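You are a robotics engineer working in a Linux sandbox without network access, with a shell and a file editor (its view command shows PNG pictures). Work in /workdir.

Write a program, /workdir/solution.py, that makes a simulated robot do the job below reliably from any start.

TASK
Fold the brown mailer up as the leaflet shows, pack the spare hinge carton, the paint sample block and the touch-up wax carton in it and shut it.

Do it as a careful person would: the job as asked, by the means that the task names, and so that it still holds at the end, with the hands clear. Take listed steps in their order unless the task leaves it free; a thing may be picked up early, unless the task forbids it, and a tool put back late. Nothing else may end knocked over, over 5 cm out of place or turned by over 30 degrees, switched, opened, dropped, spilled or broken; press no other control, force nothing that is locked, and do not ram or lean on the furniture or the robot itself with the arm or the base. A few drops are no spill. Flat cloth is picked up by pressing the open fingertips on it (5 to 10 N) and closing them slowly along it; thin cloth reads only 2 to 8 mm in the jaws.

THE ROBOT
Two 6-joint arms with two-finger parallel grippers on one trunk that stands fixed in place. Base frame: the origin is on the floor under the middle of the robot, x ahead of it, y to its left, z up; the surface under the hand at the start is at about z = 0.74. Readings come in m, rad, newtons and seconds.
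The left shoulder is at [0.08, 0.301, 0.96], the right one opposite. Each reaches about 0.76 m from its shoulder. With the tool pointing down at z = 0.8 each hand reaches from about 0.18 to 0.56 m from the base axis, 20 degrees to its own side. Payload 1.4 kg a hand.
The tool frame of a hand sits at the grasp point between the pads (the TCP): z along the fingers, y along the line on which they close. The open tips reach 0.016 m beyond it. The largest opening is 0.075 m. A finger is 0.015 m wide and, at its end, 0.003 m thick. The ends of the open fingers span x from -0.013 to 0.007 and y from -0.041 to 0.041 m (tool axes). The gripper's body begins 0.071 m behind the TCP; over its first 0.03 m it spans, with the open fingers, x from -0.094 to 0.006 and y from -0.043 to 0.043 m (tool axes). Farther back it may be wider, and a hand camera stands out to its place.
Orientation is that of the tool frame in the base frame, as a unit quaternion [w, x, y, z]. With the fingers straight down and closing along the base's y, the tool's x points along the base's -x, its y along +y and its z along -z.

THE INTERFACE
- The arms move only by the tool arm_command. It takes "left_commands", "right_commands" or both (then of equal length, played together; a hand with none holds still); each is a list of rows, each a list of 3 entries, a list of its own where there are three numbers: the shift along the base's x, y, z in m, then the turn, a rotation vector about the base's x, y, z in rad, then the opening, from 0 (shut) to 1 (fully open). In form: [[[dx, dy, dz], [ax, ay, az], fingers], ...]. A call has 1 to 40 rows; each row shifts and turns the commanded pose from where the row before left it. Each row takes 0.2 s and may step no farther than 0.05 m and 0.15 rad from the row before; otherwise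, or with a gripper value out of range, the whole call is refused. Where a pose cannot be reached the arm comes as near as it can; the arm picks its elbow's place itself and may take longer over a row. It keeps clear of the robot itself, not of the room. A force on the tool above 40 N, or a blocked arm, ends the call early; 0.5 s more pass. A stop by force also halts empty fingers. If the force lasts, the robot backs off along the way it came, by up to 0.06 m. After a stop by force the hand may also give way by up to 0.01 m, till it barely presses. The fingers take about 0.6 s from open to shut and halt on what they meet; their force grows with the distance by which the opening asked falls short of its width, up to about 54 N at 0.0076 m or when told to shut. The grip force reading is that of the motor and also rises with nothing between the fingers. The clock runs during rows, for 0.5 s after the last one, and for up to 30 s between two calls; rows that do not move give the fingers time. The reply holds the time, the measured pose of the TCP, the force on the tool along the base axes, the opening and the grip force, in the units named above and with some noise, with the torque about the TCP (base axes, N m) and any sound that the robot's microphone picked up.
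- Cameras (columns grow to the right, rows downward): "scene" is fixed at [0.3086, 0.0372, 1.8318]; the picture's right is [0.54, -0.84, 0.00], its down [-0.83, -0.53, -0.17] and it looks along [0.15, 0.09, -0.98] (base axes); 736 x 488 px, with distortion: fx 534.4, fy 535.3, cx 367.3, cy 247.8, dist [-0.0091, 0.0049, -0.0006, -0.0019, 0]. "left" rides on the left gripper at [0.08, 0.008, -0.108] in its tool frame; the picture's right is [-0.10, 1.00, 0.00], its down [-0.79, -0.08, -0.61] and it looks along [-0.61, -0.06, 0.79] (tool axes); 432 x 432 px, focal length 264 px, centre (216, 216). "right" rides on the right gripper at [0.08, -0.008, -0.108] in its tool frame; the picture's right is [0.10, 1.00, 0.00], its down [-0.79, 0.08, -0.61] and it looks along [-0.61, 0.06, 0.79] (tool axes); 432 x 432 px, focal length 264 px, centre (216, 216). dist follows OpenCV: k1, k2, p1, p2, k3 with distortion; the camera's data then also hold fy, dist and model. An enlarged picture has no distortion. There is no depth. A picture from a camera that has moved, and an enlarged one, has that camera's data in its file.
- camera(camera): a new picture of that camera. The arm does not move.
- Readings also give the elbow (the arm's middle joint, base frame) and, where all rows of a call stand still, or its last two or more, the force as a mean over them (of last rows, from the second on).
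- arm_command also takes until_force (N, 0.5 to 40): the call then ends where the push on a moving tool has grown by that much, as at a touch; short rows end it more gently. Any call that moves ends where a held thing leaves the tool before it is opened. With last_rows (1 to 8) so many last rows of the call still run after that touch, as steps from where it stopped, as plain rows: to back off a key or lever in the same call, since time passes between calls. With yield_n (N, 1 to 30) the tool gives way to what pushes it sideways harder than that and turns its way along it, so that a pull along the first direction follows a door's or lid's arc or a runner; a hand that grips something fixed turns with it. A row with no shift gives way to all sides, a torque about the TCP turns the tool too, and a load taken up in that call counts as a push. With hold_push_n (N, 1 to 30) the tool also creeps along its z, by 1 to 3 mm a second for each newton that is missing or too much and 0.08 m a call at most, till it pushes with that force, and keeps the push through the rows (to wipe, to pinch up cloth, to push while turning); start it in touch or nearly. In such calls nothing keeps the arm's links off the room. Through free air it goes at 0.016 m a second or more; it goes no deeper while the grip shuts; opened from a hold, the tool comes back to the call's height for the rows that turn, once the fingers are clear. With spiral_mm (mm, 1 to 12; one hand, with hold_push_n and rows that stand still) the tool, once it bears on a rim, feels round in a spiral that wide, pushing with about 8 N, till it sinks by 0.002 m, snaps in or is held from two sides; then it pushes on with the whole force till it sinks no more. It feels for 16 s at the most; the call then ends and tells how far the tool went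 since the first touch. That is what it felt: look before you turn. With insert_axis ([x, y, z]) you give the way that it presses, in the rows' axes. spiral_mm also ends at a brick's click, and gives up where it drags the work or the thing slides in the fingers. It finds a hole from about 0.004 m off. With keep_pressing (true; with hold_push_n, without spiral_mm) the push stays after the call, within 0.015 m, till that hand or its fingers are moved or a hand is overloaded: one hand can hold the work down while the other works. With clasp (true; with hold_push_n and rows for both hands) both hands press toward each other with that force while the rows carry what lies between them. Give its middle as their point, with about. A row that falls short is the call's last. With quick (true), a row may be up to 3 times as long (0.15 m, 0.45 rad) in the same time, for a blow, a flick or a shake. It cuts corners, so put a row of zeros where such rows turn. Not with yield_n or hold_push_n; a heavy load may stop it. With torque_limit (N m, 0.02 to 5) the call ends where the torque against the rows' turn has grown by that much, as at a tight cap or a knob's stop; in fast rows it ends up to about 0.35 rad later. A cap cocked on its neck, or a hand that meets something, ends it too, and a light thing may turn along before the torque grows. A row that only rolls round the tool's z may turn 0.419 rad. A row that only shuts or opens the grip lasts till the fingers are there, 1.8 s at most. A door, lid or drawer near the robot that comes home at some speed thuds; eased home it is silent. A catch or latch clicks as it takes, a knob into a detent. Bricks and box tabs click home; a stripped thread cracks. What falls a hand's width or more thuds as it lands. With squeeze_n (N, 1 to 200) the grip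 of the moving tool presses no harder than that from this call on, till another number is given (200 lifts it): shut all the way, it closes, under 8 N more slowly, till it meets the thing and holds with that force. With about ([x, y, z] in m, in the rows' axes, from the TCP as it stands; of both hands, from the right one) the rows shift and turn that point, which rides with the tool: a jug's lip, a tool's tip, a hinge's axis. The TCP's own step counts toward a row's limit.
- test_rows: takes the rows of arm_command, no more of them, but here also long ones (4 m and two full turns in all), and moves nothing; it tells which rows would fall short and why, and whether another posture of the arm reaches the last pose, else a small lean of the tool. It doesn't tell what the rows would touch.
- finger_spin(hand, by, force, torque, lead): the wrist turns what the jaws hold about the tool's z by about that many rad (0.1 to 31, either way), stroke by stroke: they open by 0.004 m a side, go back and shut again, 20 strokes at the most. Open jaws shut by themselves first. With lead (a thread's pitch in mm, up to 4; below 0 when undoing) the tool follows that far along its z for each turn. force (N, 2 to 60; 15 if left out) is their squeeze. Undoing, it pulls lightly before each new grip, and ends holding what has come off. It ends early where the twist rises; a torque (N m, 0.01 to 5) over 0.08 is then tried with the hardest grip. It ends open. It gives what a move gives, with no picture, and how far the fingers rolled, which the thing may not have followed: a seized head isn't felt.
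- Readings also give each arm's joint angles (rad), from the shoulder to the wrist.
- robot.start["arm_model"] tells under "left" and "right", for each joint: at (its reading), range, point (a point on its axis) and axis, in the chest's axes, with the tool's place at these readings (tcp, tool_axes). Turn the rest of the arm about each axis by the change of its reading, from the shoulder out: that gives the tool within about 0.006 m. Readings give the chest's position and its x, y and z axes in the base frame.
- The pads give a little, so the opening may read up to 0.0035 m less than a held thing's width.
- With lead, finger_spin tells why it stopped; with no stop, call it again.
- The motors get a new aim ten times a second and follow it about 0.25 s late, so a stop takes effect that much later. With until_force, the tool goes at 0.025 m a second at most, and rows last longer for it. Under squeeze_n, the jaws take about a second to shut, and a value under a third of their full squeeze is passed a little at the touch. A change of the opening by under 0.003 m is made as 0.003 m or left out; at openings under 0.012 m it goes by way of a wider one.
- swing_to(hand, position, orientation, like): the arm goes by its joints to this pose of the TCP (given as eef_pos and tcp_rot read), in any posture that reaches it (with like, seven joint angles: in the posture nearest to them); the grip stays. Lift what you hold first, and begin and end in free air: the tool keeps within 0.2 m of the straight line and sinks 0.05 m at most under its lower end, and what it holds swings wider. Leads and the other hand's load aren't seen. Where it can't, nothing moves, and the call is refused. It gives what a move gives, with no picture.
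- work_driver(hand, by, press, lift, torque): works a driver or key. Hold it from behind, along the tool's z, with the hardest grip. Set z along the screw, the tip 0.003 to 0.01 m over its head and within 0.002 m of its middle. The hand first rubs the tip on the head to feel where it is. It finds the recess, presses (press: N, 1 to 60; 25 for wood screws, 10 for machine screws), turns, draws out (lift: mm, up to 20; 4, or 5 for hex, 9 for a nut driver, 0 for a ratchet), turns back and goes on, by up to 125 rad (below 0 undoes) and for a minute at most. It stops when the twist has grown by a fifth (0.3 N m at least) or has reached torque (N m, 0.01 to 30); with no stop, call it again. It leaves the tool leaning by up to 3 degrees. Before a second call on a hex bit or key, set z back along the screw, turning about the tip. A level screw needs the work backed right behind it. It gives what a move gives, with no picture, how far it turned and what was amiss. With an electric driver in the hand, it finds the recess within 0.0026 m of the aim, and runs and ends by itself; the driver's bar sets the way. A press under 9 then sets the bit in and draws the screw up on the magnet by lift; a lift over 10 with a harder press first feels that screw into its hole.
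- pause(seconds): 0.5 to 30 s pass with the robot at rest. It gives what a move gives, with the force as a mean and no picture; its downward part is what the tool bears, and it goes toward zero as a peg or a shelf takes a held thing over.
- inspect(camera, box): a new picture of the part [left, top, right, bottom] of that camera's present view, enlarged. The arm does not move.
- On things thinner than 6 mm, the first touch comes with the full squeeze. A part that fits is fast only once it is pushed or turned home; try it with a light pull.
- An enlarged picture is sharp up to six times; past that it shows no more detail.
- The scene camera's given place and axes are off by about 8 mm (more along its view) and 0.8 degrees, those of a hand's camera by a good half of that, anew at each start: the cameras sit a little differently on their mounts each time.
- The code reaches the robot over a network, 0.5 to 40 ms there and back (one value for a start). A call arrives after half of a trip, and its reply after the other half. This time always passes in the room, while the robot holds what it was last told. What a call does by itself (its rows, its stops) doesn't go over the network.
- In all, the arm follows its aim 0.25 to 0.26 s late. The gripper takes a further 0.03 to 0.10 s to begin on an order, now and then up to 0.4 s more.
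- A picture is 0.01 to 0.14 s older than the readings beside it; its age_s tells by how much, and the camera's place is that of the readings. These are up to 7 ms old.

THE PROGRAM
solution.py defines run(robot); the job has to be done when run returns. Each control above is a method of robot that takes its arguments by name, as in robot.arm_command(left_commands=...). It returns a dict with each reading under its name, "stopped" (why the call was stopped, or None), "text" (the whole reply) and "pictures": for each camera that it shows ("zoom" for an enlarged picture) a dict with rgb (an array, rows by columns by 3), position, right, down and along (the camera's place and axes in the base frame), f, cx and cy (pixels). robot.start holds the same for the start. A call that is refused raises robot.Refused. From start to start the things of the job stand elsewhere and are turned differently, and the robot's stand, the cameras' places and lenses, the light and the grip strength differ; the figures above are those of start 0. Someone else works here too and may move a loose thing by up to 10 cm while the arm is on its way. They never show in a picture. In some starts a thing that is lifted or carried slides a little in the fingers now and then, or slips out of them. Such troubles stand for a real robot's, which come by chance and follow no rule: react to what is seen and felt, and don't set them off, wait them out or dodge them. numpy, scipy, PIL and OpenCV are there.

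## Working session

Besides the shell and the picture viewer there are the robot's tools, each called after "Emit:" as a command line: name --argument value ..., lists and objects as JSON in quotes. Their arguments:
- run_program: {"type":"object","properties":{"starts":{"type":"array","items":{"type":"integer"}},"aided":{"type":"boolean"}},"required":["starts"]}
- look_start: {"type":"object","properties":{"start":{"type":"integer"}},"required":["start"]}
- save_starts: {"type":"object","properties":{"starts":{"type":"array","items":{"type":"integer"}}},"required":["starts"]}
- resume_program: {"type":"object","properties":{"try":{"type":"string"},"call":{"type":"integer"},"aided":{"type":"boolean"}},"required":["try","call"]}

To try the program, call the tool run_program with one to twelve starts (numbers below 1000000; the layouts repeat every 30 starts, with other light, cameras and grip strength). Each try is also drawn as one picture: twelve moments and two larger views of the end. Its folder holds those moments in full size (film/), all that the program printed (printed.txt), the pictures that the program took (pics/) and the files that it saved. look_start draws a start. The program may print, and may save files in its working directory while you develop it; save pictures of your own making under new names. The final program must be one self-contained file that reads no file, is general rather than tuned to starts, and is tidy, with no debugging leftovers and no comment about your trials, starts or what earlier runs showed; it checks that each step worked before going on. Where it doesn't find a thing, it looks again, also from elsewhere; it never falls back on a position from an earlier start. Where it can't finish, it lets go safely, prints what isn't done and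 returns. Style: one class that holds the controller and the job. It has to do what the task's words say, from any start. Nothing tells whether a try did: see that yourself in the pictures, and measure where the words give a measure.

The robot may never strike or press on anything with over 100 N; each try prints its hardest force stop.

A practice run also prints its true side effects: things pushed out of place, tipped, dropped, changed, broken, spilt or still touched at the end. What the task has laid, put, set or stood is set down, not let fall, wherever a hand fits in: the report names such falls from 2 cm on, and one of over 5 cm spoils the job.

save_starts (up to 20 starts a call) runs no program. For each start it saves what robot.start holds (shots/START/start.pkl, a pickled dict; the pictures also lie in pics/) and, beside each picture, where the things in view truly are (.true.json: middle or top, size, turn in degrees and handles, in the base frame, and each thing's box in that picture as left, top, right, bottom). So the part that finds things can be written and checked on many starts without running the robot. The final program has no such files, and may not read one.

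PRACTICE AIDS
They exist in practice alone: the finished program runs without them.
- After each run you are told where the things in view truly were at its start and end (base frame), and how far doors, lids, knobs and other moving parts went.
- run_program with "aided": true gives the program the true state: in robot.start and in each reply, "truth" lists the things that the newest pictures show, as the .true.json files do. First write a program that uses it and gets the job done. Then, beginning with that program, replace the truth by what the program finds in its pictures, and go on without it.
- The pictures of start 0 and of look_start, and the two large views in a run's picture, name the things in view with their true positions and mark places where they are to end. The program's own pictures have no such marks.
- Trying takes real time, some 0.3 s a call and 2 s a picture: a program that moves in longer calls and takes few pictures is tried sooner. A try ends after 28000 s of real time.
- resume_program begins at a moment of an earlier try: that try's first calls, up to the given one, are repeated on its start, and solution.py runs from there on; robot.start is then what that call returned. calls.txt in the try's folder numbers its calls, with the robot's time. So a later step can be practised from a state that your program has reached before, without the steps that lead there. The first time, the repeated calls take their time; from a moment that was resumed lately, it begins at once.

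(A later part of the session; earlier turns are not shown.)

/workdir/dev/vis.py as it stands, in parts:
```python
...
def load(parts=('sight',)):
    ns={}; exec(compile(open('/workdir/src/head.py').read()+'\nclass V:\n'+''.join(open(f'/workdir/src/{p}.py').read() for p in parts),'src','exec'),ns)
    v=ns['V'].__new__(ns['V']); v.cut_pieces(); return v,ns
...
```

```bash
cd /workdir; cat src/calib.py src/sides.py
```

```text
    # ---- Calibrating arms and cameras on the flat blank ----

    def true_eye(self, camera, read, bent, eye, axes, errors):
        """Where a camera truly is, and how that changes with the errors.

        These are 6 of its joints and 6 of its mount for each camera, then 3 of the stand and 3 of the blank's place."""
        k = 12 * CAMERAS.index(camera)
        eye, axes = eye + axes @ errors[k + 6:k + 9], axes @ spin(errors[k + 9:k + 12])
        J = np.zeros((6, len(errors)))
        if camera in HANDS:
            p0, R0 = self.forward(camera, read, np.zeros(3))[:2]
            p, R, points, joints = self.forward(camera, bent + errors[k:k + 6], errors[-6:-3])
            eye, axes = p + R @ R0.T @ (eye - p0), R @ R0.T @ axes
            J[:, k:k + 6] = np.r_[np.cross(joints, eye - points).T, joints.T]
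            J[:, -6:-3] = np.array([[*np.cross(a, eye - 0.92 * Z), *a] for a in (X, Y)] + [[*Z, 0, 0, 0]]).T
        J[:3, k + 6:k + 9] = J[3:, k + 9:k + 12] = axes
        return eye, axes, J

    def eye_on_blank(self, given, errors, box):
        """The same, as seen from the blank."""
        eye, axes, J = self.true_eye(*given, errors)
        J[:2, -3:-1] = -np.eye(2)
        J[:, -1] = -np.r_[np.cross(Z, eye - box[:3]), Z]
        return eye, axes, J

    def solve_errors(self, shots):
        """The errors and the blank's place that agree best with all shots. Returns their covariance."""
        spread = np.array(([0.03] * 6 + [0.004] * 3 + [0.008] * 3) * 2 + [0.01] * 9 + [0.015] * 3 + [0.008, 0.025, 0.004, 1, 1, 1])
        for _ in range(5):
            H, g, R = np.diag(spread ** -2.0), -self.errors / spread ** 2, turn(Z, self.box[3])
            for given, seen_eye, seen_axes, weight in shots:
                eye, axes, J = self.eye_on_blank(given, self.errors, self.box)
                miss = np.r_[self.box[:3] + R @ seen_eye - eye, rotvec(R @ seen_axes @ axes.T)]
                weight = weight / (1 + miss @ weight @ miss / 25)
                H, g = H + J.T @ weight @ J, g + J.T @ weight @ miss
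            step = np.linalg.solve(H, g)
            self.errors[:-3] += step[:-3]
            self.box[[0, 1, 3]] += step[-3:] * [1, 1, math.degrees(1)]
        return np.linalg.inv(H)

    def shoot_blank(self, view, covariance, seek):
        """Where a picture was taken from, in the blank's frame, and how sure that is; None if it shows too little."""
        J = self.eye_on_blank(view.given, self.errors, self.box)[2]
        spread = np.linalg.cholesky(1.5 * J @ covariance @ J.T + np.diag([0.003] * 3 + [0.01] * 3) ** 2)
        fit = self.fit([view], self.box, np.zeros((len(self.box), 6)), [spread])
        if seek:
            sought = self.seek_blank(view, self.place(0, 0, CARD), 0.07, self.box[3] + np.arange(-12, 13, 1.5), spread)
            fit = max(fit, sought, key=lambda f: f.score)
        if fit.score < 45:
            return None
        inverse, R = np.linalg.inv(spread), turn(Z, fit.box[3])
        weight = inverse.T @ (fit.stiffness - np.eye(6)) @ inverse
        weight = np.linalg.solve(np.eye(6) + weight @ np.diag([0.0005] * 3 + [0.002] * 3) ** 2, weight)
        return view.given, R.T @ (fit.views[0].eye - fit.box[:3]), R.T @ fit.views[0].axes, weight

    def viewpoints(self, h, count):
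        """Varied postures from which the hand's camera sees the blank, the highest first."""
        rng, found = np.random.default_rng(0), []
        for _ in range(1500):
            R = lean(heading(rng.uniform(0, 360)), rng.uniform(0, 60), heading(rng.uniform(0, 360)))
            sight = R @ unit([-0.33, 0, 1])
            p = self.place(*rng.uniform(-0.07, 0.07, 2) + [0, 0.04], 0) - rng.uniform(0.22, 0.36) * sight - R @ EYE
            if sight[2] < -0.55 and self.free_air(p, R, 0.06) and (p - 0.25 * R[:, 2]) @ outward(h) > -0.05 and len(found) < 6 * count:
                q = self.posture(h, p, R, 0.15)
                found += [] if q is None else [(p[2] - sight[2] / 5, q)]
        rest = [q for _, q in sorted(found, key=lambda f: f[0])]
        chosen = rest[-1:]
        while rest and len(chosen) < count:
            chosen.append(max(rest, key=lambda q: min(np.linalg.norm(q - c) for c in chosen)))
        for i in range(1, len(chosen)):
            chosen[i:] = sorted(chosen[i:], key=lambda q: np.abs(q - chosen[i - 1]).max())
        return chosen

    def find_blank(self):
        """Looks for the flat blank anywhere on the table; returns the scene camera's shot of it."""
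        for x, y, span in ((0.45, 0, 0.28), (0.45, 0.15, 0.17), (0.45, -0.15, 0.17)):
            centre = np.array([x, y, TABLE + CARD])
            view = self.view('scene', centre, span + 0.15)
            spread = np.diag([0.004, 0.004, 0.015, 0.002, 0.002, 0.015])
            spread[:, 3:5] += 0.015 * np.array([np.r_[np.cross(a, view.eye - centre), a] for a in (X, Y)]).T
            fit = self.seek_blank(view, centre, span, np.arange(0, 360, 2.0), spread)
            if fit.score > 25:
                self.box = fit.box
                shot = self.shoot_blank(self.view('scene', self.place(0, 0.07, 0), 0.28), np.eye(len(self.errors)) * 1e-4, True)
                if shot:
                    return shot
        raise RuntimeError('the flat mailer is not found')

    def calibrate(self):
        """Finds the errors of both arms and all cameras. The blank has to lie still for it, which is checked."""
        shots = [self.find_blank()]
        covariance = self.solve_errors(shots)
        for h in HANDS:
            taken = 0
            for q in self.viewpoints(h, 16):
                path = self.joint_path(h, q, 0)
                if taken and not all(self.free_air(w.p, w.R, 0.04) for w in path):
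                    self.swing(h, [0.4, 0.25 * outward(h)[1], TABLE + 0.19], lean(X, 0, -X))
                    path = self.joint_path(h, q, 0)
                try:
                    self.move({h: path}, 0.04, 0.14, wait=3)
                except RuntimeError:
                    self.anchor(h)
                    continue
                shot = self.shoot_blank(self.view(h), covariance, taken < 2)
                if shot:
                    taken += 1
                    shots.append(shot)
                    covariance = self.solve_errors(shots)
            self.rest(h)
            if taken < 8:
                raise RuntimeError(f'the {h} camera saw too little of the mailer')
        shot = self.shoot_blank(self.view('scene', self.place(0, 0.07, 0), 0.28), covariance, False)
        if shot is None or np.linalg.norm(shot[1] - shots[0][1]) > 0.02:
            raise RuntimeError('the mailer has moved')
        self.stand = self.errors[-6:-3].copy()
        for k, h in enumerate(HANDS):
            self.arms[h].offset = self.errors[12 * k:12 * k + 6].copy()
            self.anchor(h)
        self.calibrated = True
    # ---- Folding the ears and the side walls; the lid lies farthest away ----

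    def hold_base(self, h):
        """Holds the mailer down with the fingertips inside it."""
        U, V, s, P = self.frame(h)
        p = P(s * 0.042, -0.012, CARD)
        self.swing(h, p - 0.036 * V + 0.1 * Z + 0.012 * s * U, stance(s * U, 14, 20), 0)
        load = self.track(h, [to(p + 0.025 * Z - 0.009 * V + 0.004 * s * U), to(p + 0.006 * Z - 0.002 * V, rows=3)], level=True, speed=0.02)
        self.move({h: [to(p, force=load - 3 * Z, rows=2), to(force=load - 17 * Z, rows=3)]})
        self.holder = h, 'base'

    def leave_base(self, h):
        U, V, s, _ = self.frame(h)
        self.shift(h, 0.025 * Z - 0.009 * V + 0.004 * s * U, 0.075 * Z - 0.027 * V + 0.02 * s * U, speed=0.02)
        self.stand_by(h)

    def stand_by(self, h):
        self.move({h: to(*self.post(h))}, 0.04, 0.14)

    def fold_ear(self, h, wall):
        """Overfolds the ear of the front or back wall on the side of hand h. The other hand holds the base."""
        U, V, s, P = self.frame(h)
        name, back = f'{wall} ear{SIDE[h]}', wall == 'back'
        d, inward = s * U, -V if back else V

        def behind(angle, force, gap=0.0):
            r, t = cos(angle) * d + sin(angle) * inward, cos(angle) * inward - sin(angle) * d
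            if back:
                R = stance(d, np.interp(angle, [0, 75, 110, 170], [45, 40, 38, 10]), np.interp(angle, [0, 45, 90, 120], [0, 15, 38, 52]),
                           s * np.interp(angle, [0, 60, 110, 140], [20, 38, 38, 20]))
            else:
                R = stance(d, np.interp(angle, [0, 75, 110, 150], [35, 40, 40, 36]), np.interp(angle, [0, 45, 110, 160], [28, 25, 2, -10]),
                           s * np.interp(angle, [0, 45, 90, 150], [72, 65, 42, 58]))
            hinge = P(s * 0.1, 0, 0.022) - np.interp(angle, [90, 170], [0.0635, 0.066]) * inward
            radius = np.interp(angle, [100, 150], [0.036, 0.042])
            return to(hinge + radius * r - (CARD / 2 + gap) * t - corner(R, t), R, 0, force * t)

        first = min(self.fold(name), 70)
        start, last = behind(first, 0, 0.02), 175 if not back else 154 if first > 60 else 146
        self.move({h: [to(start.p + 0.06 * d + 0.08 * Z, start.R, 0), to(start.p + 0.05 * d + 0.01 * Z), start]}, 0.03, 0.14)
        angles = np.linspace(first, last, round((last - first) / 13.5) + 1)
        self.track(h, [behind(a, 2 * min(1, (a - first) / 25)) for a in angles], limit=4, gain=0.5)
        if back:
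            self.pause(10)
        self.move({h: [behind(145, 1.8), behind(130, 1.2), behind(110, 0.6), behind(90, 0), behind(80, 0, 0.008)]}, 0.008, wait=1)
        p = self.arms[h].goal.p
        self.move({h: [to(p + 0.04 * d + 0.01 * Z), to(p + 0.06 * d + 0.08 * Z - 0.03 * V)]}, 0.03)
        self.stand_by(h)
        self.expect(name, 88, 7)
        self.expect(wall, 78, 6)

    def grip_front(self, h):
        """Pinches the front wall from above."""
        U, V, s, P = self.frame(h)
        r = polar(-V, self.fold('front'))[0]
        p = P(s * 0.04, -0.0615, 0) + 0.042 * r
        self.swing(h, p + 0.07 * Z, lean(-V, np.clip(90 - self.fold('front'), 2, 8), s * U), 0.04)
        self.move({h: [to(p), to(width=0, rows=6)]}, 0.015, squeeze_n=15)

    def set_front(self, h, angle):
        """Sets the mailer down by its pinched front wall and leaves that wall at this angle."""
        U, V, s, P = self.frame(h)
        p = P(s * 0.04, -0.0615, 0) + 0.042 * polar(-V, angle)[0]
        self.move({h: [to(p + 0.004 * Z, lean(-V, 90 - angle, s * U)), to(p, force=-4 * Z, rows=4)]}, 0.015, wait=1)
        self.move({h: [to(width=0.035, rows=4), to(p + 0.07 * Z)]}, 0.015)
        self.expect('front', angle, 3)
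        self.doubt[[0, 1, 3]] = 0.005, 0.005, 2

    def set_back(self, h, angle):
        """Takes the lid by its wing and leaves the back wall at this angle. The other hand holds the base."""
        start = self.on_wing(h, 0, 0.045, 0.06)
        self.move({h: [start, self.on_wing(h, 0, 0.045), to(width=0, rows=6)]}, 0.02, squeeze_n=10)
        self.expect('back', angle, 4)
        self.move({h: [self.on_wing(h, 0, 0), to(rows=2), to(width=0.03, rows=4), self.on_wing(h, 0, 0.03, 0.06)]}, 0.008)
        self.stand_by(h)

    def behind_side(self, h, angle, force, width=0.0, push=0.0, gap=0.0):
        """The inner finger behind the side flap: up to 90 degrees it raises the whole flap, then its outer half."""
        U, _, s, P = self.frame(h)
        d, over = s * U, max(angle - 90, 0)
        hinge, radius = (P(s * 0.1015, -0.012, 0.067), 0.044) if over else (P(s * 0.1032, -0.012, CARD / 2), 0.112)
        (r, t), R = polar(d, angle), stance(d, 55 - min(angle, 60) / 6 - over / 5, min(angle, 60) / 6 + over / 7)
        p = hinge + radius * r - (0.004 + gap) * t
        return to(p + width / 2 * R[:, 1] * np.sign(R[:, 1] @ d), R, width, force * t - push * r)

    def raise_side(self, h):
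        """Tips the mailer by its front wall, gets under the flat side flap and bends it up."""
        U, _, s, P = self.frame(h)
        o = other(h)
        self.grip_front(o)
        self.move({o: [to(P(-s * 0.04, -0.0615, 0.042)), to(P(-s * 0.04, -0.058, 0.075))]}, 0.01, wait=2)
        self.slip_under(h, P(s * 0.2377, -0.02, 0), s * U, 0.02)
        self.set_front(o, UPRIGHT)
        self.hold_base(o)
        self.move({h: [self.behind_side(h, a, 2 * min(1, a / 18)) for a in range(6, 91, 12)]}, 0.012, wait=2)
        self.move({h: [self.behind_side(h, 70, 1), self.behind_side(h, 50, 0), self.behind_side(h, 35, 0, gap=0.012)]}, 0.012)
        self.shift(h, 0.07 * s * U + 0.02 * Z, 0.08 * Z)
        self.stand_by(h)
        self.expect('outer' + SIDE[h], 42, 12)
        self.expect('back', self.fold('back'), 6)

    def roll_side(self, h):
        """Raises the outer wall with the inner finger and rolls the top and the inner wall over the ears."""
        U, _, s, P = self.frame(h)
        d, first = s * U, self.fold('outer' + SIDE[h])

        def astride(u, z, width, tilt, force):
            R = stance(d, tilt, 20)
            return to(P(s * u, -0.012, z) - width / 2 * R[:, 1] * np.sign(R[:, 1] @ d), R, width, force)

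        if self.fold('top' + SIDE[h]) + self.fold('inner' + SIDE[h]) < 45:
            start = self.behind_side(h, first, 0, 0.03, gap=0.02)
            self.move({h: [to(start.p + 0.08 * d + 0.06 * Z, start.R, 0.03), to(start.p + 0.05 * d), start]}, 0.03)
            self.move({h: [self.behind_side(h, a, min(2, (a - first) / 10), 0.05, max(a - 60, 0) / 30)
                           for a in np.linspace(first, 90, 6)]}, 0.012, wait=1)
            self.move({h: [self.behind_side(h, 90 + a, 2 + a / 30, min(0.07, 0.05 + 0.0004 * a))
                           for a in range(10, 71, 10)]}, 0.008, wait=2)
        else:
            self.move({h: [astride(0.21, 0.07, 0.07, 50, 0 * d), astride(0.17, 0.035, 0.07, 50, 0 * d)]})
            self.move({h: astride(0.13, 0.042, 0.07, 44, -3 * d)}, 0.006)
        self.move({h: [astride(0.12, 0.045, 0.066, 26, -3 * d - 3 * Z), astride(0.112, 0.045, 0.054, 15, -3 * d - 4 * Z),
                       astride(0.105, 0.045, 0.042, 5, -2 * d - 5 * Z)]}, 0.005, 0.06, wait=2)
        self.move({h: astride(0.105, 0.035, 0.037, 0, -2 * d - 6 * Z)}, 0.003, wait=2)

    def lock_side(self, h):
        """Pinches the double wall flat and slides the grip down it, so that the tabs drop into their slots."""
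        U, _, s, P = self.frame(h)
        d = s * U

        def astride(z, width, tilt, force=0, rows=3):
            R = stance(d, tilt, 20)
            p = P(s * (0.105 - (0.066 - z) * sin(tilt) / cos(tilt)), -0.012, z)
            return to(p - width / 2 * R[:, 1] * np.sign(R[:, 1] @ d), R, width, -force * Z, rows)

        self.move({h: [astride(0.025, 0.038, -8, 3, 5), astride(0.018, 0.036, -14, 2, 5)]}, wait=1, squeeze_n=200)
        self.move({h: [astride(0.018, 0.028, -12), astride(0.018, 0.02, -8), astride(0.018, 0.014, -4),
                       to(astride(0.018, 0.01, 0).p, stance(d, 0, 20), 0, rows=4)]}, wait=3)
        for force in (8, 14, 22):
            self.move({h: to(force=-force * Z, rows=4)}, wait=2, squeeze_n=5)
        self.move({h: [to(width=0.03, force=-8 * Z, rows=3), to(rows=3), to(P(s * 0.1, -0.03, 0.1))]}, 0.02, squeeze_n=200)
        self.stand_by(h)
        for name, angle, doubt in (('outer', 90, 6), ('top', 85, 4), ('inner', 95, 8), ('front ear', 90, 2), ('back ear', 90, 2)):
            self.expect(name + SIDE[h], angle, doubt)
        for name in ('front', 'back'):
            self.expect(name, 88, 3)
        self.doubt[[0, 1, 3]] = 0.006, 0.006, 3

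    def seat_side(self, h):
        """Presses the double wall's top home with the flank of the fingers."""
        U, _, s, P = self.frame(h)
        R = stance(s * U, 55, 22)
        p = P(s * 0.097, -0.012, 0.076) + 0.018 * R[:, 2]
        self.move({h: to(p + 0.022 * Z, R, 0)})
        self.track(h, [to(p + 0.012 * Z), to(p + 0.006 * Z)], level=True)
        self.move({h: [to(p, force=-8 * Z, rows=4), to(force=-20 * Z, rows=4)]}, wait=2, behind=0.018)
        self.move({h: [to(rows=4), to(p + 0.032 * Z)]}, 0.015, behind=0.018)
        self.stand_by(h)
        self.doubt[[0, 1, 3]] = 0.003, 0.003, 1

    def post(self, h):
        """The pose beside the mailer from which a hand's camera sees it well."""
        U, _, s, P = self.frame(h)
        return P(s * 0.23, -0.08, 0.16), stance(s * U, 38, 12)
```

```bash
cd /workdir; cat src/walls.py; cat dev/ed.py; cat dev/dryall.sh; cat dev/sum.py
```

```text
    # ---- Raising the front and back walls; the lid lies to the left ----

    def slide_blank(self, x, y, yaw):
        """Slides the flat blank toward this pose under the tips of both hands, as far as they reach in one go."""
        outline = np.array([self.place(u / 1000, v / 1000, 0) for panel in PANELS.values() for u, v in panel[3]])
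        centre, whole, plans = self.place(0, 0, 0), wrap(yaw - self.box[3]), []
        for limit, pair in itertools.product((70, 50, 30, 15), itertools.combinations(HOLDS, 2)):
            angle, poses = np.clip(whole, -limit, limit), []
            for k in np.linspace(0, 1, 8):
                Q = turn(Z, k * angle)
                shift = centre + k * min(1, limit / 30) * ([x, y, TABLE] - centre) - Q @ centre
                shift[0] = min(shift[0], self.table.far - 0.012 - (outline @ Q[0]).max()) if k else 0
                poses.append((Q, shift))
            lines = np.array([[Q @ self.place(u, v, CARD) + shift for Q, shift in poses] for u, v in pair])
            lines = lines[np.argsort(-lines[:, 4, 1])]
            apart = (lines[0, :, 1] - lines[1, :, 1]).min()
            if lines[..., 0].min() > max(0.25, self.table.near + 0.01) and apart > 0.16:
                plans.append((-apart - abs(angle) / 150 - limit / 1e4, angle, poses[-1], lines))
        for _, angle, (Q, shift), lines in sorted(plans, key=lambda plan: plan[0]):
            axes = [stance(outward(h), 20, np.clip(150 * (line[:, 0].mean() - 0.36), 0, 30)) for h, line in zip(HANDS, lines)]
            if all(self.free_air(p, R, 0) and self.posture(h, p + z * Z, R, 0.05) is not None
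                   for h, line, R in zip(HANDS, lines, axes) for p in line[::7] for z in (0, 0.07)):
                break
        else:
            raise RuntimeError('the flat mailer is out of reach')
        paths = {}
        self.rest(*HANDS)
        for h, line, R in zip(HANDS, lines, axes):
            self.swing(h, line[0] + 0.07 * Z, R, 0)
            paths[h] = [to(line[0], force=-2 * Z), to(force=-4 * Z, rows=2)]
            paths[h] += [to(b, force=3 * unit(b - a) - 4 * Z) for a, b in zip(line, line[1:])]
            paths[h] += [to(force=paths[h][-1].force, rows=3), to(rows=3), to(line[-1] + 0.07 * Z)]
        self.move(paths, 0.015)
        self.box[[0, 1, 3]] = *(Q @ centre + shift)[:2], wrap(self.box[3] + angle)
        self.doubt[[0, 1, 3]] = 0.005, 0.005, 30
        self.rest(*HANDS)

    def pry_lid(self):
        """Presses on the flap's edge, edge-on, and lifts it by friction, so that the lid stays off the table."""
        h, (_, V, _, P) = 'left', self.frame('left')
        self.hold_blank()
        x, length = near_side(V), 0.1767
        R = turn(np.cross(x, V), -12) @ turn(np.cross(x, Z), -15) @ lean(V, 12, x)
        hinge = P(-0.02, 0.1263, 0) - R @ [0.004, OPEN / 2 * np.sign(R[:, 1] @ V), 0]
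        self.swing(h, hinge + (length + 0.018) * V + 0.05 * Z, R, OPEN)
        self.move({h: [to(hinge + (length + 0.016) * V), to(force=-4 * Z, rows=3)]}, 0.012, wait=3)
        hinge[2] = self.tip(h)[2]
        edge = hinge + length * V
        self.move({h: [to(edge, force=-3.5 * Z - 3 * V, rows=4), to(force=-3.5 * Z - 9 * V, rows=4),
                       to(force=-3.5 * Z - 9 * V, rows=2), to(edge + 0.002 * Z, force=-9 * V, rows=2)]})
        if (edge - self.tip(h)) @ V > 0.02:
            raise RuntimeError('the finger slid over the edge of the flap')
        path = []
        for angle in np.linspace(0, 40, 10)[1:]:
            r, t = polar(V, angle)
            path.append(to(hinge + 0.004 * Z + length * r, force=1.7 * min(1, angle / 18) * t - 9 * r))
        self.move({h: path}, 0.003, wait=1)
        self.move({h: [to(rows=4), to(path[-1].p + 0.02 * V), to(path[-1].p + 0.076 * V + 0.01 * Z)]}, 0.02)
        self.swing(h, P(0, 0.36, 0.12), slant(V, 55), 0)
        self.expect('lid', 6, 6)

    def slip_under(self, h, edge, d, depth):
        """Slides the fingertips along the table under a raised edge that faces d."""
        self.move({h: to(edge + 0.02 * d + 0.04 * Z, slant(d, 55), 0)}, 0.04, 0.14)
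        self.move({h: [to(edge + 0.02 * d + CARD * Z), to(force=-2 * Z, rows=2),
                       to(edge - depth * d + CARD * Z, force=-2 * Z - 1.5 * d)]}, 0.01, wait=1)

    def sweep(self, h, hinge, d, path, torque, push=0, speed=0.012):
        """Turns a panel with the fingertips behind it, along a path of (angle, radius, the hand's lean)."""
        points = []
        for a, b in zip(path, path[1:]):
            for angle, radius, tilt in np.linspace(a, b, int(abs(b[0] - a[0]) // 12) + 3)[1:]:
                r, t = polar(d, angle)
                force = torque / radius * min(1, angle / 18)
                rub = push + 0.8 * force * (b[1] < a[1] - 0.01)
                points.append(to(hinge + radius * r - 0.004 * t, slant(d, tilt), 0, force * t - rub * r))
        self.move({h: points}, speed, wait=2)

    def bend_back(self):
        """Gets under the lid and gives the back wall a first bend. The right hand holds the base."""
        h, (_, V, _, P) = 'left', self.frame('left')
        if self.arms['right'].goal.force[2] > -1:
            self.hold_blank()
            self.swing(h, P(0, 0.36, 0.12), slant(V, 55), 0)
        self.slip_under(h, P(0, 0.303, 0), V, 0.013)
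        self.sweep(h, P(0, 0.0615, CARD / 2), V, [(2, 0.228, 55), (22, 0.225, 76), (22, 0.13, 78)], 0.15)
        self.sweep(h, P(0, 0.0615, CARD / 2), V, [(22, 0.13, 78), (46, 0.13, 72)], 0.33)
        self.move({h: [to(P(0, 0.22, 0.055), slant(V, 76)), to(P(0, 0.33, 0.05)), to(P(0, 0.33, 0.15), slant(V, 15))]}, 0.03)
        self.shift('right', 0.05 * Z, -0.16 * V, speed=0.03)
        self.expect('back', 10, 6)
        self.expect('lid', 14, 6)

    def fold_walls(self):
        """Overfolds the front and back walls so that they spring back to upright."""
        (_, V, _, P), u = self.frame('left'), -0.035
        front, back = P(u, -0.0615, CARD / 2), P(u, 0.0615, CARD / 2)
        self.swing('left', P(0, 0.13, 0.14), slant(V, 15), 0)
        self.press('left', P(0, 0.1, CARD), slant(V, 15), -5 * Z, 0.05)
        self.slip_under('right', P(u, -0.126, 0), -V, 0.013)
        self.shift('left', 0.04 * Z)
        self.press('left', P(u, 0.005, CARD), slant(V, 28), -22 * Z)
        self.sweep('right', front, -V, [(5, 0.052, 55), (45, 0.052, 55)], 0.33, 2, 0.008)
        self.expect('front', 48, 10)
        self.look()
        if self.fold('front') < 25:
            raise RuntimeError('the finger missed the front wall')
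        self.sweep('right', front, -V, [(45, 0.052, 55), (90, 0.05, 55), (120, 0.05, 60)], 0.33, 0, 0.008)
        self.sweep('right', front, -V, [(120, 0.05, 60), (143, 0.05, 65)], 0.45, 0, 0.008)
        self.move({'right': to(force=3 * V - 12 * Z, rows=3)})
        self.shift('left', 0.04 * Z)
        self.move({'left': [to(P(0, 0.13, 0.14)), to(P(0, 0.33, 0.15)), to(P(0, 0.33, 0.05), slant(V, 76))]}, 0.03)
        self.sweep('left', back, V, [(10, 0.26, 76), (22, 0.13, 78)], 0.1)
        self.sweep('left', back, V, [(22, 0.13, 78), (38, 0.12, 78), (65, 0.11, 72), (75, 0.048, 68)], 0.3)
        self.sweep('left', back, V, [(75, 0.048, 68), (115, 0.05, 55)], 0.33)
        self.sweep('left', back, V, [(115, 0.05, 55), (143, 0.052, 45)], 0.4, 0, 0.008)
        self.press_walls(19, 24)

    def wall_paths(self):
        """For both hands, the way from beside the upright long walls to where these are overfolded."""
        (_, V, _, P), paths = self.frame('left'), {}
        for h, d, last in (('left', V, 45), ('right', -V, 55)):
            hinge = P(-0.035, 0, CARD / 2) + 0.0615 * d
            paths[h] = [to(hinge + 0.05 * Z + 0.06 * d, slant(d, 60), 0, rows=4)]
            for angle, tilt in np.linspace((76, 60), (138, last), 7):
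                r, t = polar(d, angle)
                paths[h].append(to(hinge + 0.05 * r - 0.004 * t, slant(d, tilt), 0, 6 * max(0, (angle - 85) / 55) * t, 3))
        return paths

    def press_walls(self, front, back):
        """Presses on the overfolded long walls with these forces, and lets them rise together."""
        V = self.frame('left')[1]
        self.move({'left': to(force=-back * Z - 6 * V, rows=6), 'right': to(R=slant(-V, 55), force=-front * Z + 6 * V)}, wait=5)
        self.pause(10)
        self.move({h: path[::-1] for h, path in self.wall_paths().items()}, wait=2)
        for name in NAMES:
            if name in ('front', 'back'):
                self.expect(name, 91, 6)
            elif 'ear' in name:
                self.expect(name, -25, 15)
        self.expect('lid', 0, 4)
        self.doubt[[0, 1, 3]] = 0.008, 0.008, 3

    def refold_walls(self):
        """Overfolds the long walls once more, and harder on one that has sprung back too far."""
        paths = self.wall_paths()
        for h, path in paths.items():
            self.swing(h, path[0].p + 0.05 * outward(h) + 0.05 * Z, path[0].R, 0)
        self.move(paths)
        self.press_walls(*(force + np.clip(90 - self.fold(name), 0, 6) for name, force in (('front', 19), ('back', 24))))

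    def carry(self, x, y, yaw):
        """Takes the mailer by its front wall and slides it toward this pose, turning it by 55 degrees at most."""
        h, (U, V, _, P) = 'right', self.frame('right')
        angle, start = np.clip(wrap(yaw - self.box[3]), -55, 55), P(0, 0, 0)
        p, R = P(0.045, -0.064, 0.042), lean(-V, 3, U if self.box[3] < -35 else -U)
        self.swing(h, p + 0.07 * Z, R, OPEN / 2)
        self.move({h: [to(p), to(width=0, rows=6)]}, 0.015, squeeze_n=15)
        self.move({h: [to(start + k * ([x, y, TABLE] - start) + turn(Z, k * angle) @ (p - start), turn(Z, k * angle) @ R)
                       for k in np.linspace(0, 1, 7)[1:]]}, 0.015, 0.08, wait=2)
        self.move({h: [to(width=OPEN / 2, rows=4), to(self.arms[h].goal.p + 0.07 * Z)]}, 0.02)
        self.box[[0, 1, 3]] = x, y, self.box[3] + angle
        self.doubt[[0, 1, 3]] = 0.008, 0.008, 4
        self.expect('back', self.fold('back'), 4)
        self.rest(h)

    def hold_blank(self):
        """Holds the flat base down with the right hand."""
        _, V, _, P = self.frame('right')
        self.swing('right', P(0, -0.02, 0.08), slant(-V, 35), 0)
        self.press('right', P(0, -0.02, CARD), slant(-V, 35), 2 * V - 18 * Z)
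def sub(f,*pairs):
    f='/workdir/'+f if '/' in f else f'/workdir/src/{f}.py'; s=open(f).read()
    for a,b in zip(pairs[::2],pairs[1::2]):
        assert a in s,(f,a); s=s.replace(a,b)
    open(f,'w').write(s)
def method(f,text):
    """replaces or appends the methods in text"""
    import re
    f=f'/workdir/src/{f}.py'; s=open(f).read()
    split=lambda t:re.split(r'(?m)^(?<!@staticmethod\n)(?=    (?:def |@staticmethod|@property))',t.replace('@property\n','@property~'))
    name=lambda m:(re.search(r'def (\w+)',m) or [0,0])[1]
    old=split(s)
    for m in split(text.strip('\n')+'\n'):
        if not name(m): continue
        i=next((i for i,o in enumerate(old) if name(o)==name(m)),None)
        if i is None: old.append(m)
        else: old[i]=m
    open(f,'w').write('\n'.join(o.rstrip('\n')+'\n' for o in old if o.strip()).replace('@property~','@property\n'))
def drop(f,*names):
    import re
    f=f'/workdir/src/{f}.py'; s=open(f).read()
    old=re.split(r'(?m)^(?<!@staticmethod\n)(?=    (?:def |@staticmethod|@property))',s.replace('@property\n','@property~'))
    open(f,'w').write('\n'.join(o.rstrip('\n')+'\n' for o in old if o.strip() and (re.search(r'def (\w+)',o) or [0,0])[1] not in names).replace('@property~','@property\n'))
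cd /workdir; rm -f /tmp/d*,*.txt; for g in 0,1,2,3,4,5,6,7,8,9,10,11,12,13,14 15,16,17,18,19,20,21,22,23,24,25,26,27,28,29; do python3 dev/dry2.py $g > /tmp/d$g.txt & done; wait; cat /tmp/d*,*.txt | grep -v 'ok ' | sed 's/\[pull[^]]*\]//g'; cat /tmp/d*,*.txt | grep -c 'ok '
"""sum.py RUN: one block per start: troubles, big look errors, end state"""
import sys,glob,re
for D in sorted(glob.glob('/workdir/runs/%03d_start*'%int(sys.argv[1])),key=lambda s:int(s.split('start')[1])):
    if len(sys.argv)>2 and D.split('start')[1] not in sys.argv[2].split(','): continue
    L=open(D+'/log.txt').read().splitlines(); print('==',D.split('/')[-1]); tries={}; last=None; out=[]
    for l in L:
        w=l.split()
        if len(w)<2: continue
        if w[1]=='TRY': k=' '.join(w[2:]); tries[k]=tries.get(k,0)+1
        elif w[1] in('TROUBLE','SETBACK') or w[1]=='STOP' and 'held thing' not in l and 'force on' not in l: out.append(l[:110]+' '+w[-1][:60])
        elif w[1].startswith('LOOK'):
            a=l.split('|')[0].split(); x,y,yaw=map(float,re.split('[,/]',a[5])); seen=l.split('|')[1]
            bad=[e for e in a[6:] if abs(int(re.search(r':(-?\d+)',e)[1])-int(re.search(r'\((-?\d+)',e)[1]))>(2.5 if e[1]=='W' else 16 if e[0] in 'TI' else 7) and not re.search(re.escape(e.split(':')[0])+r'=-?\d+\?',seen)]
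            if bad or max(abs(x),abs(y))>4 or abs(yaw)>1.6 or int(a[3][1:])<70: out.append(' '.join(a[:4]+[a[5]]+bad))
        elif w[1]=='SQUARED': out.append(' '.join(w[1:]))
        elif w[1]=='PACKED': last=dict(last or {},**{w[2]:re.sub(r'[ ]+',' ',l.split('carton' if 'carton' in l else 'block')[1]).replace('array','')})
        elif w[1]=='END': out.append(l.replace('?',''))
    print(' ; '.join(out[:14]+out[14:][-1:])); print('  again:',{k:v for k,v in tries.items() if v>(2 if 'turn' in k else 1)},*(last or {}).values())
```

```bash
cd /workdir; grep -n -m12 -E "TROUBLE|STOP" runs/122_start7/log.txt | cut -c1-260; grep -n -B4 -m1 "TROUBLE" runs/122_start7/log.txt | cut -c1-200; grep -n -i -m8 -E "swing_to" runs/122_start7/calls.txt | cut -c1-330; grep -h "STOP.*force" runs/122_start*/log.txt | cut -c1-300
```

```text
37:#65 TROUBLE find the mailer it found no way there; nothing moved _answer<call<f<anchor<calibrate<calibrate
80:#136 TROUBLE find the mailer it found no way there; nothing moved _answer<call<f<anchor<calibrate<calibrate
124:#208 TROUBLE find the mailer it found no way there; nothing moved _answer<call<f<anchor<calibrate<calibrate
193:#298 TROUBLE find the mailer it found no way there; nothing moved _answer<call<f<anchor<calibrate<calibrate
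237:#370 TROUBLE find the mailer it found no way there; nothing moved _answer<call<f<anchor<calibrate<calibrate
281:#442 TROUBLE find the mailer it found no way there; nothing moved _answer<call<f<anchor<calibrate<calibrate
33-#59    calibrate<calibrate<act r e[-4 -2 -2] F[0 0 0] w0   @407,-81/144
34-#61    calibrate<calibrate<act r e[ 0 -1  2] F[0 0 0] w0   @407,-81/144
35-#63    swing<calibrate<calibrate r e[10  3 -1] F[0 0 0] w0   @407,-81/144
36-#64    calibrate<calibrate<act r e[ 4 -1  7] F[0 0 0] w0   @407,-81/144
37:#65 TROUBLE find the mailer it found no way there; nothing moved _answer<call<f<anchor<calibrate<calibrate
1:1 0.8 s swing_to
2:2 1.5 s swing_to
73:73 129.6 s swing_to
142:142 248.5 s swing_to
145:145 251.5 s swing_to
213:213 369.9 s swing_to
216:216 372.9 s swing_to
227:227 383.4 s swing_to
#312 STOP stopped in row 10 (right hand): the force on the tool passed its limit at 40 N (the readings are from after the stop); the commanded pose is [0.848, 0.602, 0.0, 1.667, 0.798, 1.696, -0.653] [-0.25, 0.977, 0.0, 1.66, 0.805, 0.635, -0.417]
#192 STOP stopped in row 15 (left hand): the force on the tool passed its limit at 40 N (the readings are from after the stop); the commanded pose is  [0.089, 0.604, 0.0, 2.049, 0.37, 1.211, 0.145] [0.192, 0.759, 0.0, 1.756, 0.173, 1.302, 0.215]
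```

```bash
cd /workdir; grep -n -B5 -A2 "STOP.*force" runs/122_start10/log.txt runs/122_start13/log.txt runs/121_start6/log.txt runs/122_start[34]/log.txt runs/122_start1[12]/log.txt| cut -c1-170 | sed 's/runs.//; s/log.txt//'; grep -h "slip_under<raise_side" runs/122_start*/log.txt | cut -c1-80
```

```text
122_start10/-265-#307 TRY raise the right side
122_start10/-266-#308    swing<grip_front<raise_side l e[-4 -1 -2] F[0 0 0] w40  FW=74 BW=74 L=-2 FE-=91 BE-=93 W-=-1 FE+=90 BE+=97? W+=-1? @407,5/-88
122_start10/-267-#309    grip_front<raise_side<act l e[ 3  0 -1] F[0 0 0] w3  FW=81 BW=75 L=-2 FE-=91 BE-=93 W-=-1? FE+=90 BE+=97 W+=-1? @406,4/-89
122_start10/-268-#310    raise_side<act<roll l e[ 0  1 -3] F[0 0 0] w3  FW=67 BW=75 L=-2? FE-=91 BE-=93 W-=-1? FE+=90 BE+=97 W+=-1? @414,6/-89 t15
122_start10/-269-#311    slip_under<raise_side<act r e[ 2 -7 -6] F[0 0 0] w0  FW=67 BW=75 L=-2? FE-=91 BE-=93 W-=-1? FE+=90 BE+=97 W+=-1? @413,6/-89 t15
122_start10/:270:#312 STOP stopped in row 10 (right hand): the force on the tool passed its limit at 40 N (the readings are from after the stop); the commande
122_start10/-271-#312    slip_under<raise_side<act r e[  4 -35   2] F[ 0  1 -2] w0  FW=67 BW=75 L=-2? FE-=91 BE-=93 W-=-1? FE+=90 BE+=97 W+=-1? @413,6/-89 t15
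122_start10/-272-#312 TROUBLE raise the right side stopped in row 10 (right hand): the force on the tool passed its limit at 40 N (the readings are from after
--
121_start6/-309-#346 TRY raise the right side
121_start6/-310-#347    swing<grip_front<raise_side l e[-2 -2  1] F[0 0 0] w40  FW=74 BW=74 L=-1 FE-=90 BE-=92 W-=-1 FE+=91 BE+=91? W+=-1? @417,-4/-90
121_start6/-311-#348    grip_front<raise_side<act l e[4 1 0] F[0 0 0] w3  FW=81 BW=74 L=-1 FE-=90 BE-=91 W-=-1? FE+=91 BE+=91 W+=-1? @415,-5/-92
121_start6/-312-#349    raise_side<act<roll l e[ 0  1 -3] F[0 0 0] w3  FW=68 BW=74 L=-1? FE-=90 BE-=91 W-=-1? FE+=91 BE+=91 W+=-1? @421,-7/-92 t15
121_start6/-313-#350    slip_under<raise_side<act r e[ 1 -2 -6] F[0 0 0] w0  FW=68 BW=74 L=-1? FE-=90 BE-=91 W-=-1? FE+=91 BE+=91 W+=-1? @421,-7/-92 t15
121_start6/:314:#351 STOP stopped in row 11 (right hand): the force on the tool passed its limit at 40 N (the readings are from after the stop); the commanded
121_start6/-315-#351    slip_under<raise_side<act r e[  1 -24   1] F[ 0  1 -2] w0  FW=68 BW=74 L=-1? FE-=90 BE-=91 W-=-1? FE+=91 BE+=91 W+=-1? @421,-6/-92 t15
121_start6/-316-#351 TROUBLE raise the right side stopped in row 11 (right hand): the force on the tool passed its limit at 40 N (the readings are from after 
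--
122_start4/-146-#188 LOOK10 s s186 2s 2,0/0.8  |  @461,-56/-8
122_start4/-147-#189 SNAP lay the blank straight  @461,-56/-8
122_start4/-148-#189 TRY lay the blank straight
122_start4/-149-#190    swing<slide_blank<act l e[-2  1 -1] F[0 0 0] w0   @461,-56/-8
122_start4/-150-#191    swing<slide_blank<act r e[-2  0  0] F[0 0 0] w0   @461,-56/-8
122_start4/:151:#192 STOP stopped in row 15 (left hand): the force on the tool passed its limit at 40 N (the readings are from after the stop); the commanded 
122_start4/-152-#192    slide_blank<act<lay l e[  3   3 -76] F[0 0 0] w0 r e[ -5   5 -74] F[0 0 0] w0   @455,-58/-5
122_start4/-153-#192 TROUBLE lay the blank straight stopped in row 15 (left hand): the force on the tool passed its limit at 40 N (the readings are from after
#311    slip_under<raise_side<act r e[ 2 -7 -6] F[0 0 0] w0  FW=67 BW=75 L=-2? F
#312    slip_under<raise_side<act r e[  4 -35   2] F[ 0  1 -2] w0  FW=67 BW=75 L
#312 TROUBLE raise the right side stopped in row 10 (right hand): the force on t
#334    slip_under<raise_side<act r e[ 1 -6 -8] F[0 0 0] w0  FW=67 BW=77 L=-2? F
#335    slip_under<raise_side<act r e[ 2 -8  0] F[ 0  1 -2] w0  FW=67 BW=77 L=-2
#401    slip_under<raise_side<act l e[ 1  4 -7] F[0 0 0] w0  FW=88 BW=88 L=1? FE
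#402    slip_under<raise_side<act l e[4 6 1] F[ 0 -1 -2] w0  FW=88 BW=88 L=1? FE
#360    slip_under<raise_side<act r e[ 2 -3 -6] F[0 0 0] w0  FW=67 BW=74 FE-=92 
#361    slip_under<raise_side<act r e[  5 -10   1] F[ 0  1 -2] w0  FW=67 BW=74 F
#421    slip_under<raise_side<act l e[-1  1 -6] F[0 0 0] w1  FW=88 BW=88 L=1? FE
#422    slip_under<raise_side<act l e[5 7 2] F[ 0 -1 -2] w1  FW=88 BW=88 L=1? FE
#358    slip_under<raise_side<act r e[ 3 -3 -6] F[0 0 0] w0  FW=67 BW=71 FE-=91 
#359    slip_under<raise_side<act r e[ 4 -8  0] F[ 0  1 -2] w0  FW=67 BW=71 FE-=
#426    slip_under<raise_side<act l e[ 0  3 -6] F[0 0 0] w0  FW=88 BW=88 FE-=90 
#427    slip_under<raise_side<act l e[ 3  7 -1] F[ 0 -1 -2] w0  FW=88 BW=88 FE-=
#334    slip_under<raise_side<act r e[ 1 -1 -4] F[0 0 0] w0  FW=66 BW=73 FE-=91 
#335    slip_under<raise_side<act r e[ 2 -6  0] F[ 0  1 -2] w0  FW=66 BW=73 FE-=
#402    slip_under<raise_side<act l e[ 0  4 -5] F[0 0 0] w0  FW=88 BW=88 L=1? TF
#403    slip_under<raise_side<act l e[ 4 10  0] F[ 0 -1 -2] w0  FW=88 BW=88 L=1?
#331    slip_under<raise_side<act r e[ 3 -3 -8] F[0 0 0] w0  FW=66 BW=75 L=-4? F
#332    slip_under<raise_side<act r e[  6 -10   2] F[ 0  1 -2] w0  FW=66 BW=75 L
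#398    slip_under<raise_side<act l e[ 3  2 -7] F[0 0 0] w0  FW=88 BW=89 FE-=92 
#399    slip_under<raise_side<act l e[ 2  5 -1] F[ 0 -1 -2] w0  FW=88 BW=89 FE-=
#392    slip_under<raise_side<act r e[ 1 -2 -5] F[0 0 0] w0  FW=68 BW=73 FE-=91 
#393    slip_under<raise_side<act r e[ 2 -7  0] F[ 0  1 -2] w0  FW=67 BW=73 FE-=
#452    slip_under<raise_side<act l e[ 2  3 -5] F[0 0 0] w0  FW=88 BW=88 FE-=91 
#453    slip_under<raise_side<act l e[3 7 0] F[ 0 -1 -2] w0  FW=88 BW=88 FE-=91 
#350    slip_under<raise_side<act r e[ 3 -3 -7] F[0 0 0] w0  FW=66 BW=74 L=-2? F
#351    slip_under<raise_side<act r e[ 5 -9  2] F[ 0  1 -2] w0  FW=66 BW=74 L=-2
#417    slip_under<raise_side<act l e[ 1  4 -6] F[0 0 0] w0  FW=88 BW=88 FE-=90 
#418    slip_under<raise_side<act l e[2 6 0] F[ 0 -1 -2] w0  FW=88 BW=88 FE-=90 
```

```bash
cd /workdir; grep -h -B5 "TROUBLE.*slipped" runs/12[12]_start*/log.txt | cut -c1-130; grep -h "STOP.*held thing" runs/122_start4/log.txt | cut -c1-100; python3 - <<E
import json,glob
t=json.load(open(glob.glob('shots/4/pics/*scene*.true.json')[0] if glob.glob('shots/4/pics/*scene*.true.json') else glob.glob('shots/4/**/*scene*.true.json',recursive=True)[0]))
for x in (t if isinstance(t,list) else t.get('things',t)):
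    if 'mailer' not in x['name']: print({k:v for k,v in x.items() if k not in('box',)})
E
```

```text
#462    track<pick<pack l e[-1 -2 -4] F[0 0 0] w75  FW=89 BW=89 FE-=90 BE-=90? W-=-1? O-=90? T-=93? I-=86? FE+=90 BE+=90 O+=90 T+=
#464    track<pick<pack l e[-7 -5 -5] F[0 0 2] w75  FW=89 BW=89 FE-=90 BE-=90? W-=-1? O-=90? T-=93? I-=86? FE+=90 BE+=90 O+=90 T+=
#465    pick<pack<act l e[ 3  2 -1] F[0 0 3] w50  FW=89 BW=89 FE-=90 BE-=90? W-=-1? O-=90? T-=93? I-=86? FE+=90 BE+=90 O+=90 T+=93
#466 STOP stopped in row 17 (left hand): the held thing left the tool; the commanded pose is now the measured one [0.3, 0.45, 0.0,
#467    bring<pack<act l e[ 1 -2  0] F[0 0 0] w19  FW=89 BW=89? FE-=90 BE-=90 W-=-1 O-=90 T-=93 I-=86 FE+=90 BE+=90? O+=90 T+=93 I
#467 TROUBLE pack the paint sample block the paint sample block slipped out bring<pack<<lambda>
--
#515    track<pick<pack l e[2 1 1] F[0 0 0] w75  FW=89 BW=89 FE-=90? BE-=90? O-=90? T-=93? I-=86? FE+=90 BE+=90 O+=90 T+=93 I+=86 
#517    track<pick<pack l e[-5 -2 -1] F[0 0 0] w75  FW=89 BW=89 FE-=90? BE-=90? O-=90? T-=93? I-=86? FE+=90 BE+=90 O+=90 T+=93 I+=
#518    pick<pack<act l e[ 1  3 -3] F[0 0 0] w50  FW=89 BW=89 FE-=90? BE-=90? O-=90? T-=93? I-=86? FE+=90 BE+=90 O+=90 T+=93 I+=86
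#519 STOP stopped in row 8 (left hand): the held thing left the tool; the commanded pose is now the measured one [-0.136, 0.613, 0
#520    bring<pack<act l e[-1 -1  0] F[0 0 0] w0  FW=89 BW=89? FE-=90 BE-=90 O-=90 T-=93 I-=86 FE+=90 BE+=90? O+=90 T+=93 I+=86? @
#520 TROUBLE pack the paint sample block the paint sample block slipped out bring<pack<<lambda>
#427 STOP stopped in row 11 (right hand): the held thing left the tool; the commanded pose is now th
#429 STOP stopped in row 5 (right hand): the held thing left the tool; the commanded pose is now the
#475 STOP stopped in row 3 (left hand): the held thing left the tool; the commanded pose is now the 
#476 STOP stopped in row 3 (left hand): the held thing left the tool; the commanded pose is now the 
#477 STOP stopped in row 4 (left hand): the held thing left the tool; the commanded pose is now the 
#519 STOP stopped in row 8 (left hand): the held thing left the tool; the commanded pose is now the 
{'name': 'spare hinge carton', 'centre': [0.385, 0.325, 0.75], 'size': [0.085, 0.048, 0.02], 'yaw': -156.0, 'tilt': 0, 'foot_top_z': [0.74, 0.76]}
{'name': 'paint sample block', 'centre': [0.643, 0.283, 0.748], 'size': [0.08, 0.05, 0.016], 'yaw': 97.0, 'tilt': 0, 'foot_top_z': [0.74, 0.756]}
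{'name': 'touch-up wax carton', 'centre': [0.383, -0.293, 0.749], 'size': [0.08, 0.03, 0.018], 'yaw': -115.0, 'tilt': 0, 'foot_top_z': [0.74, 0.758]}
```

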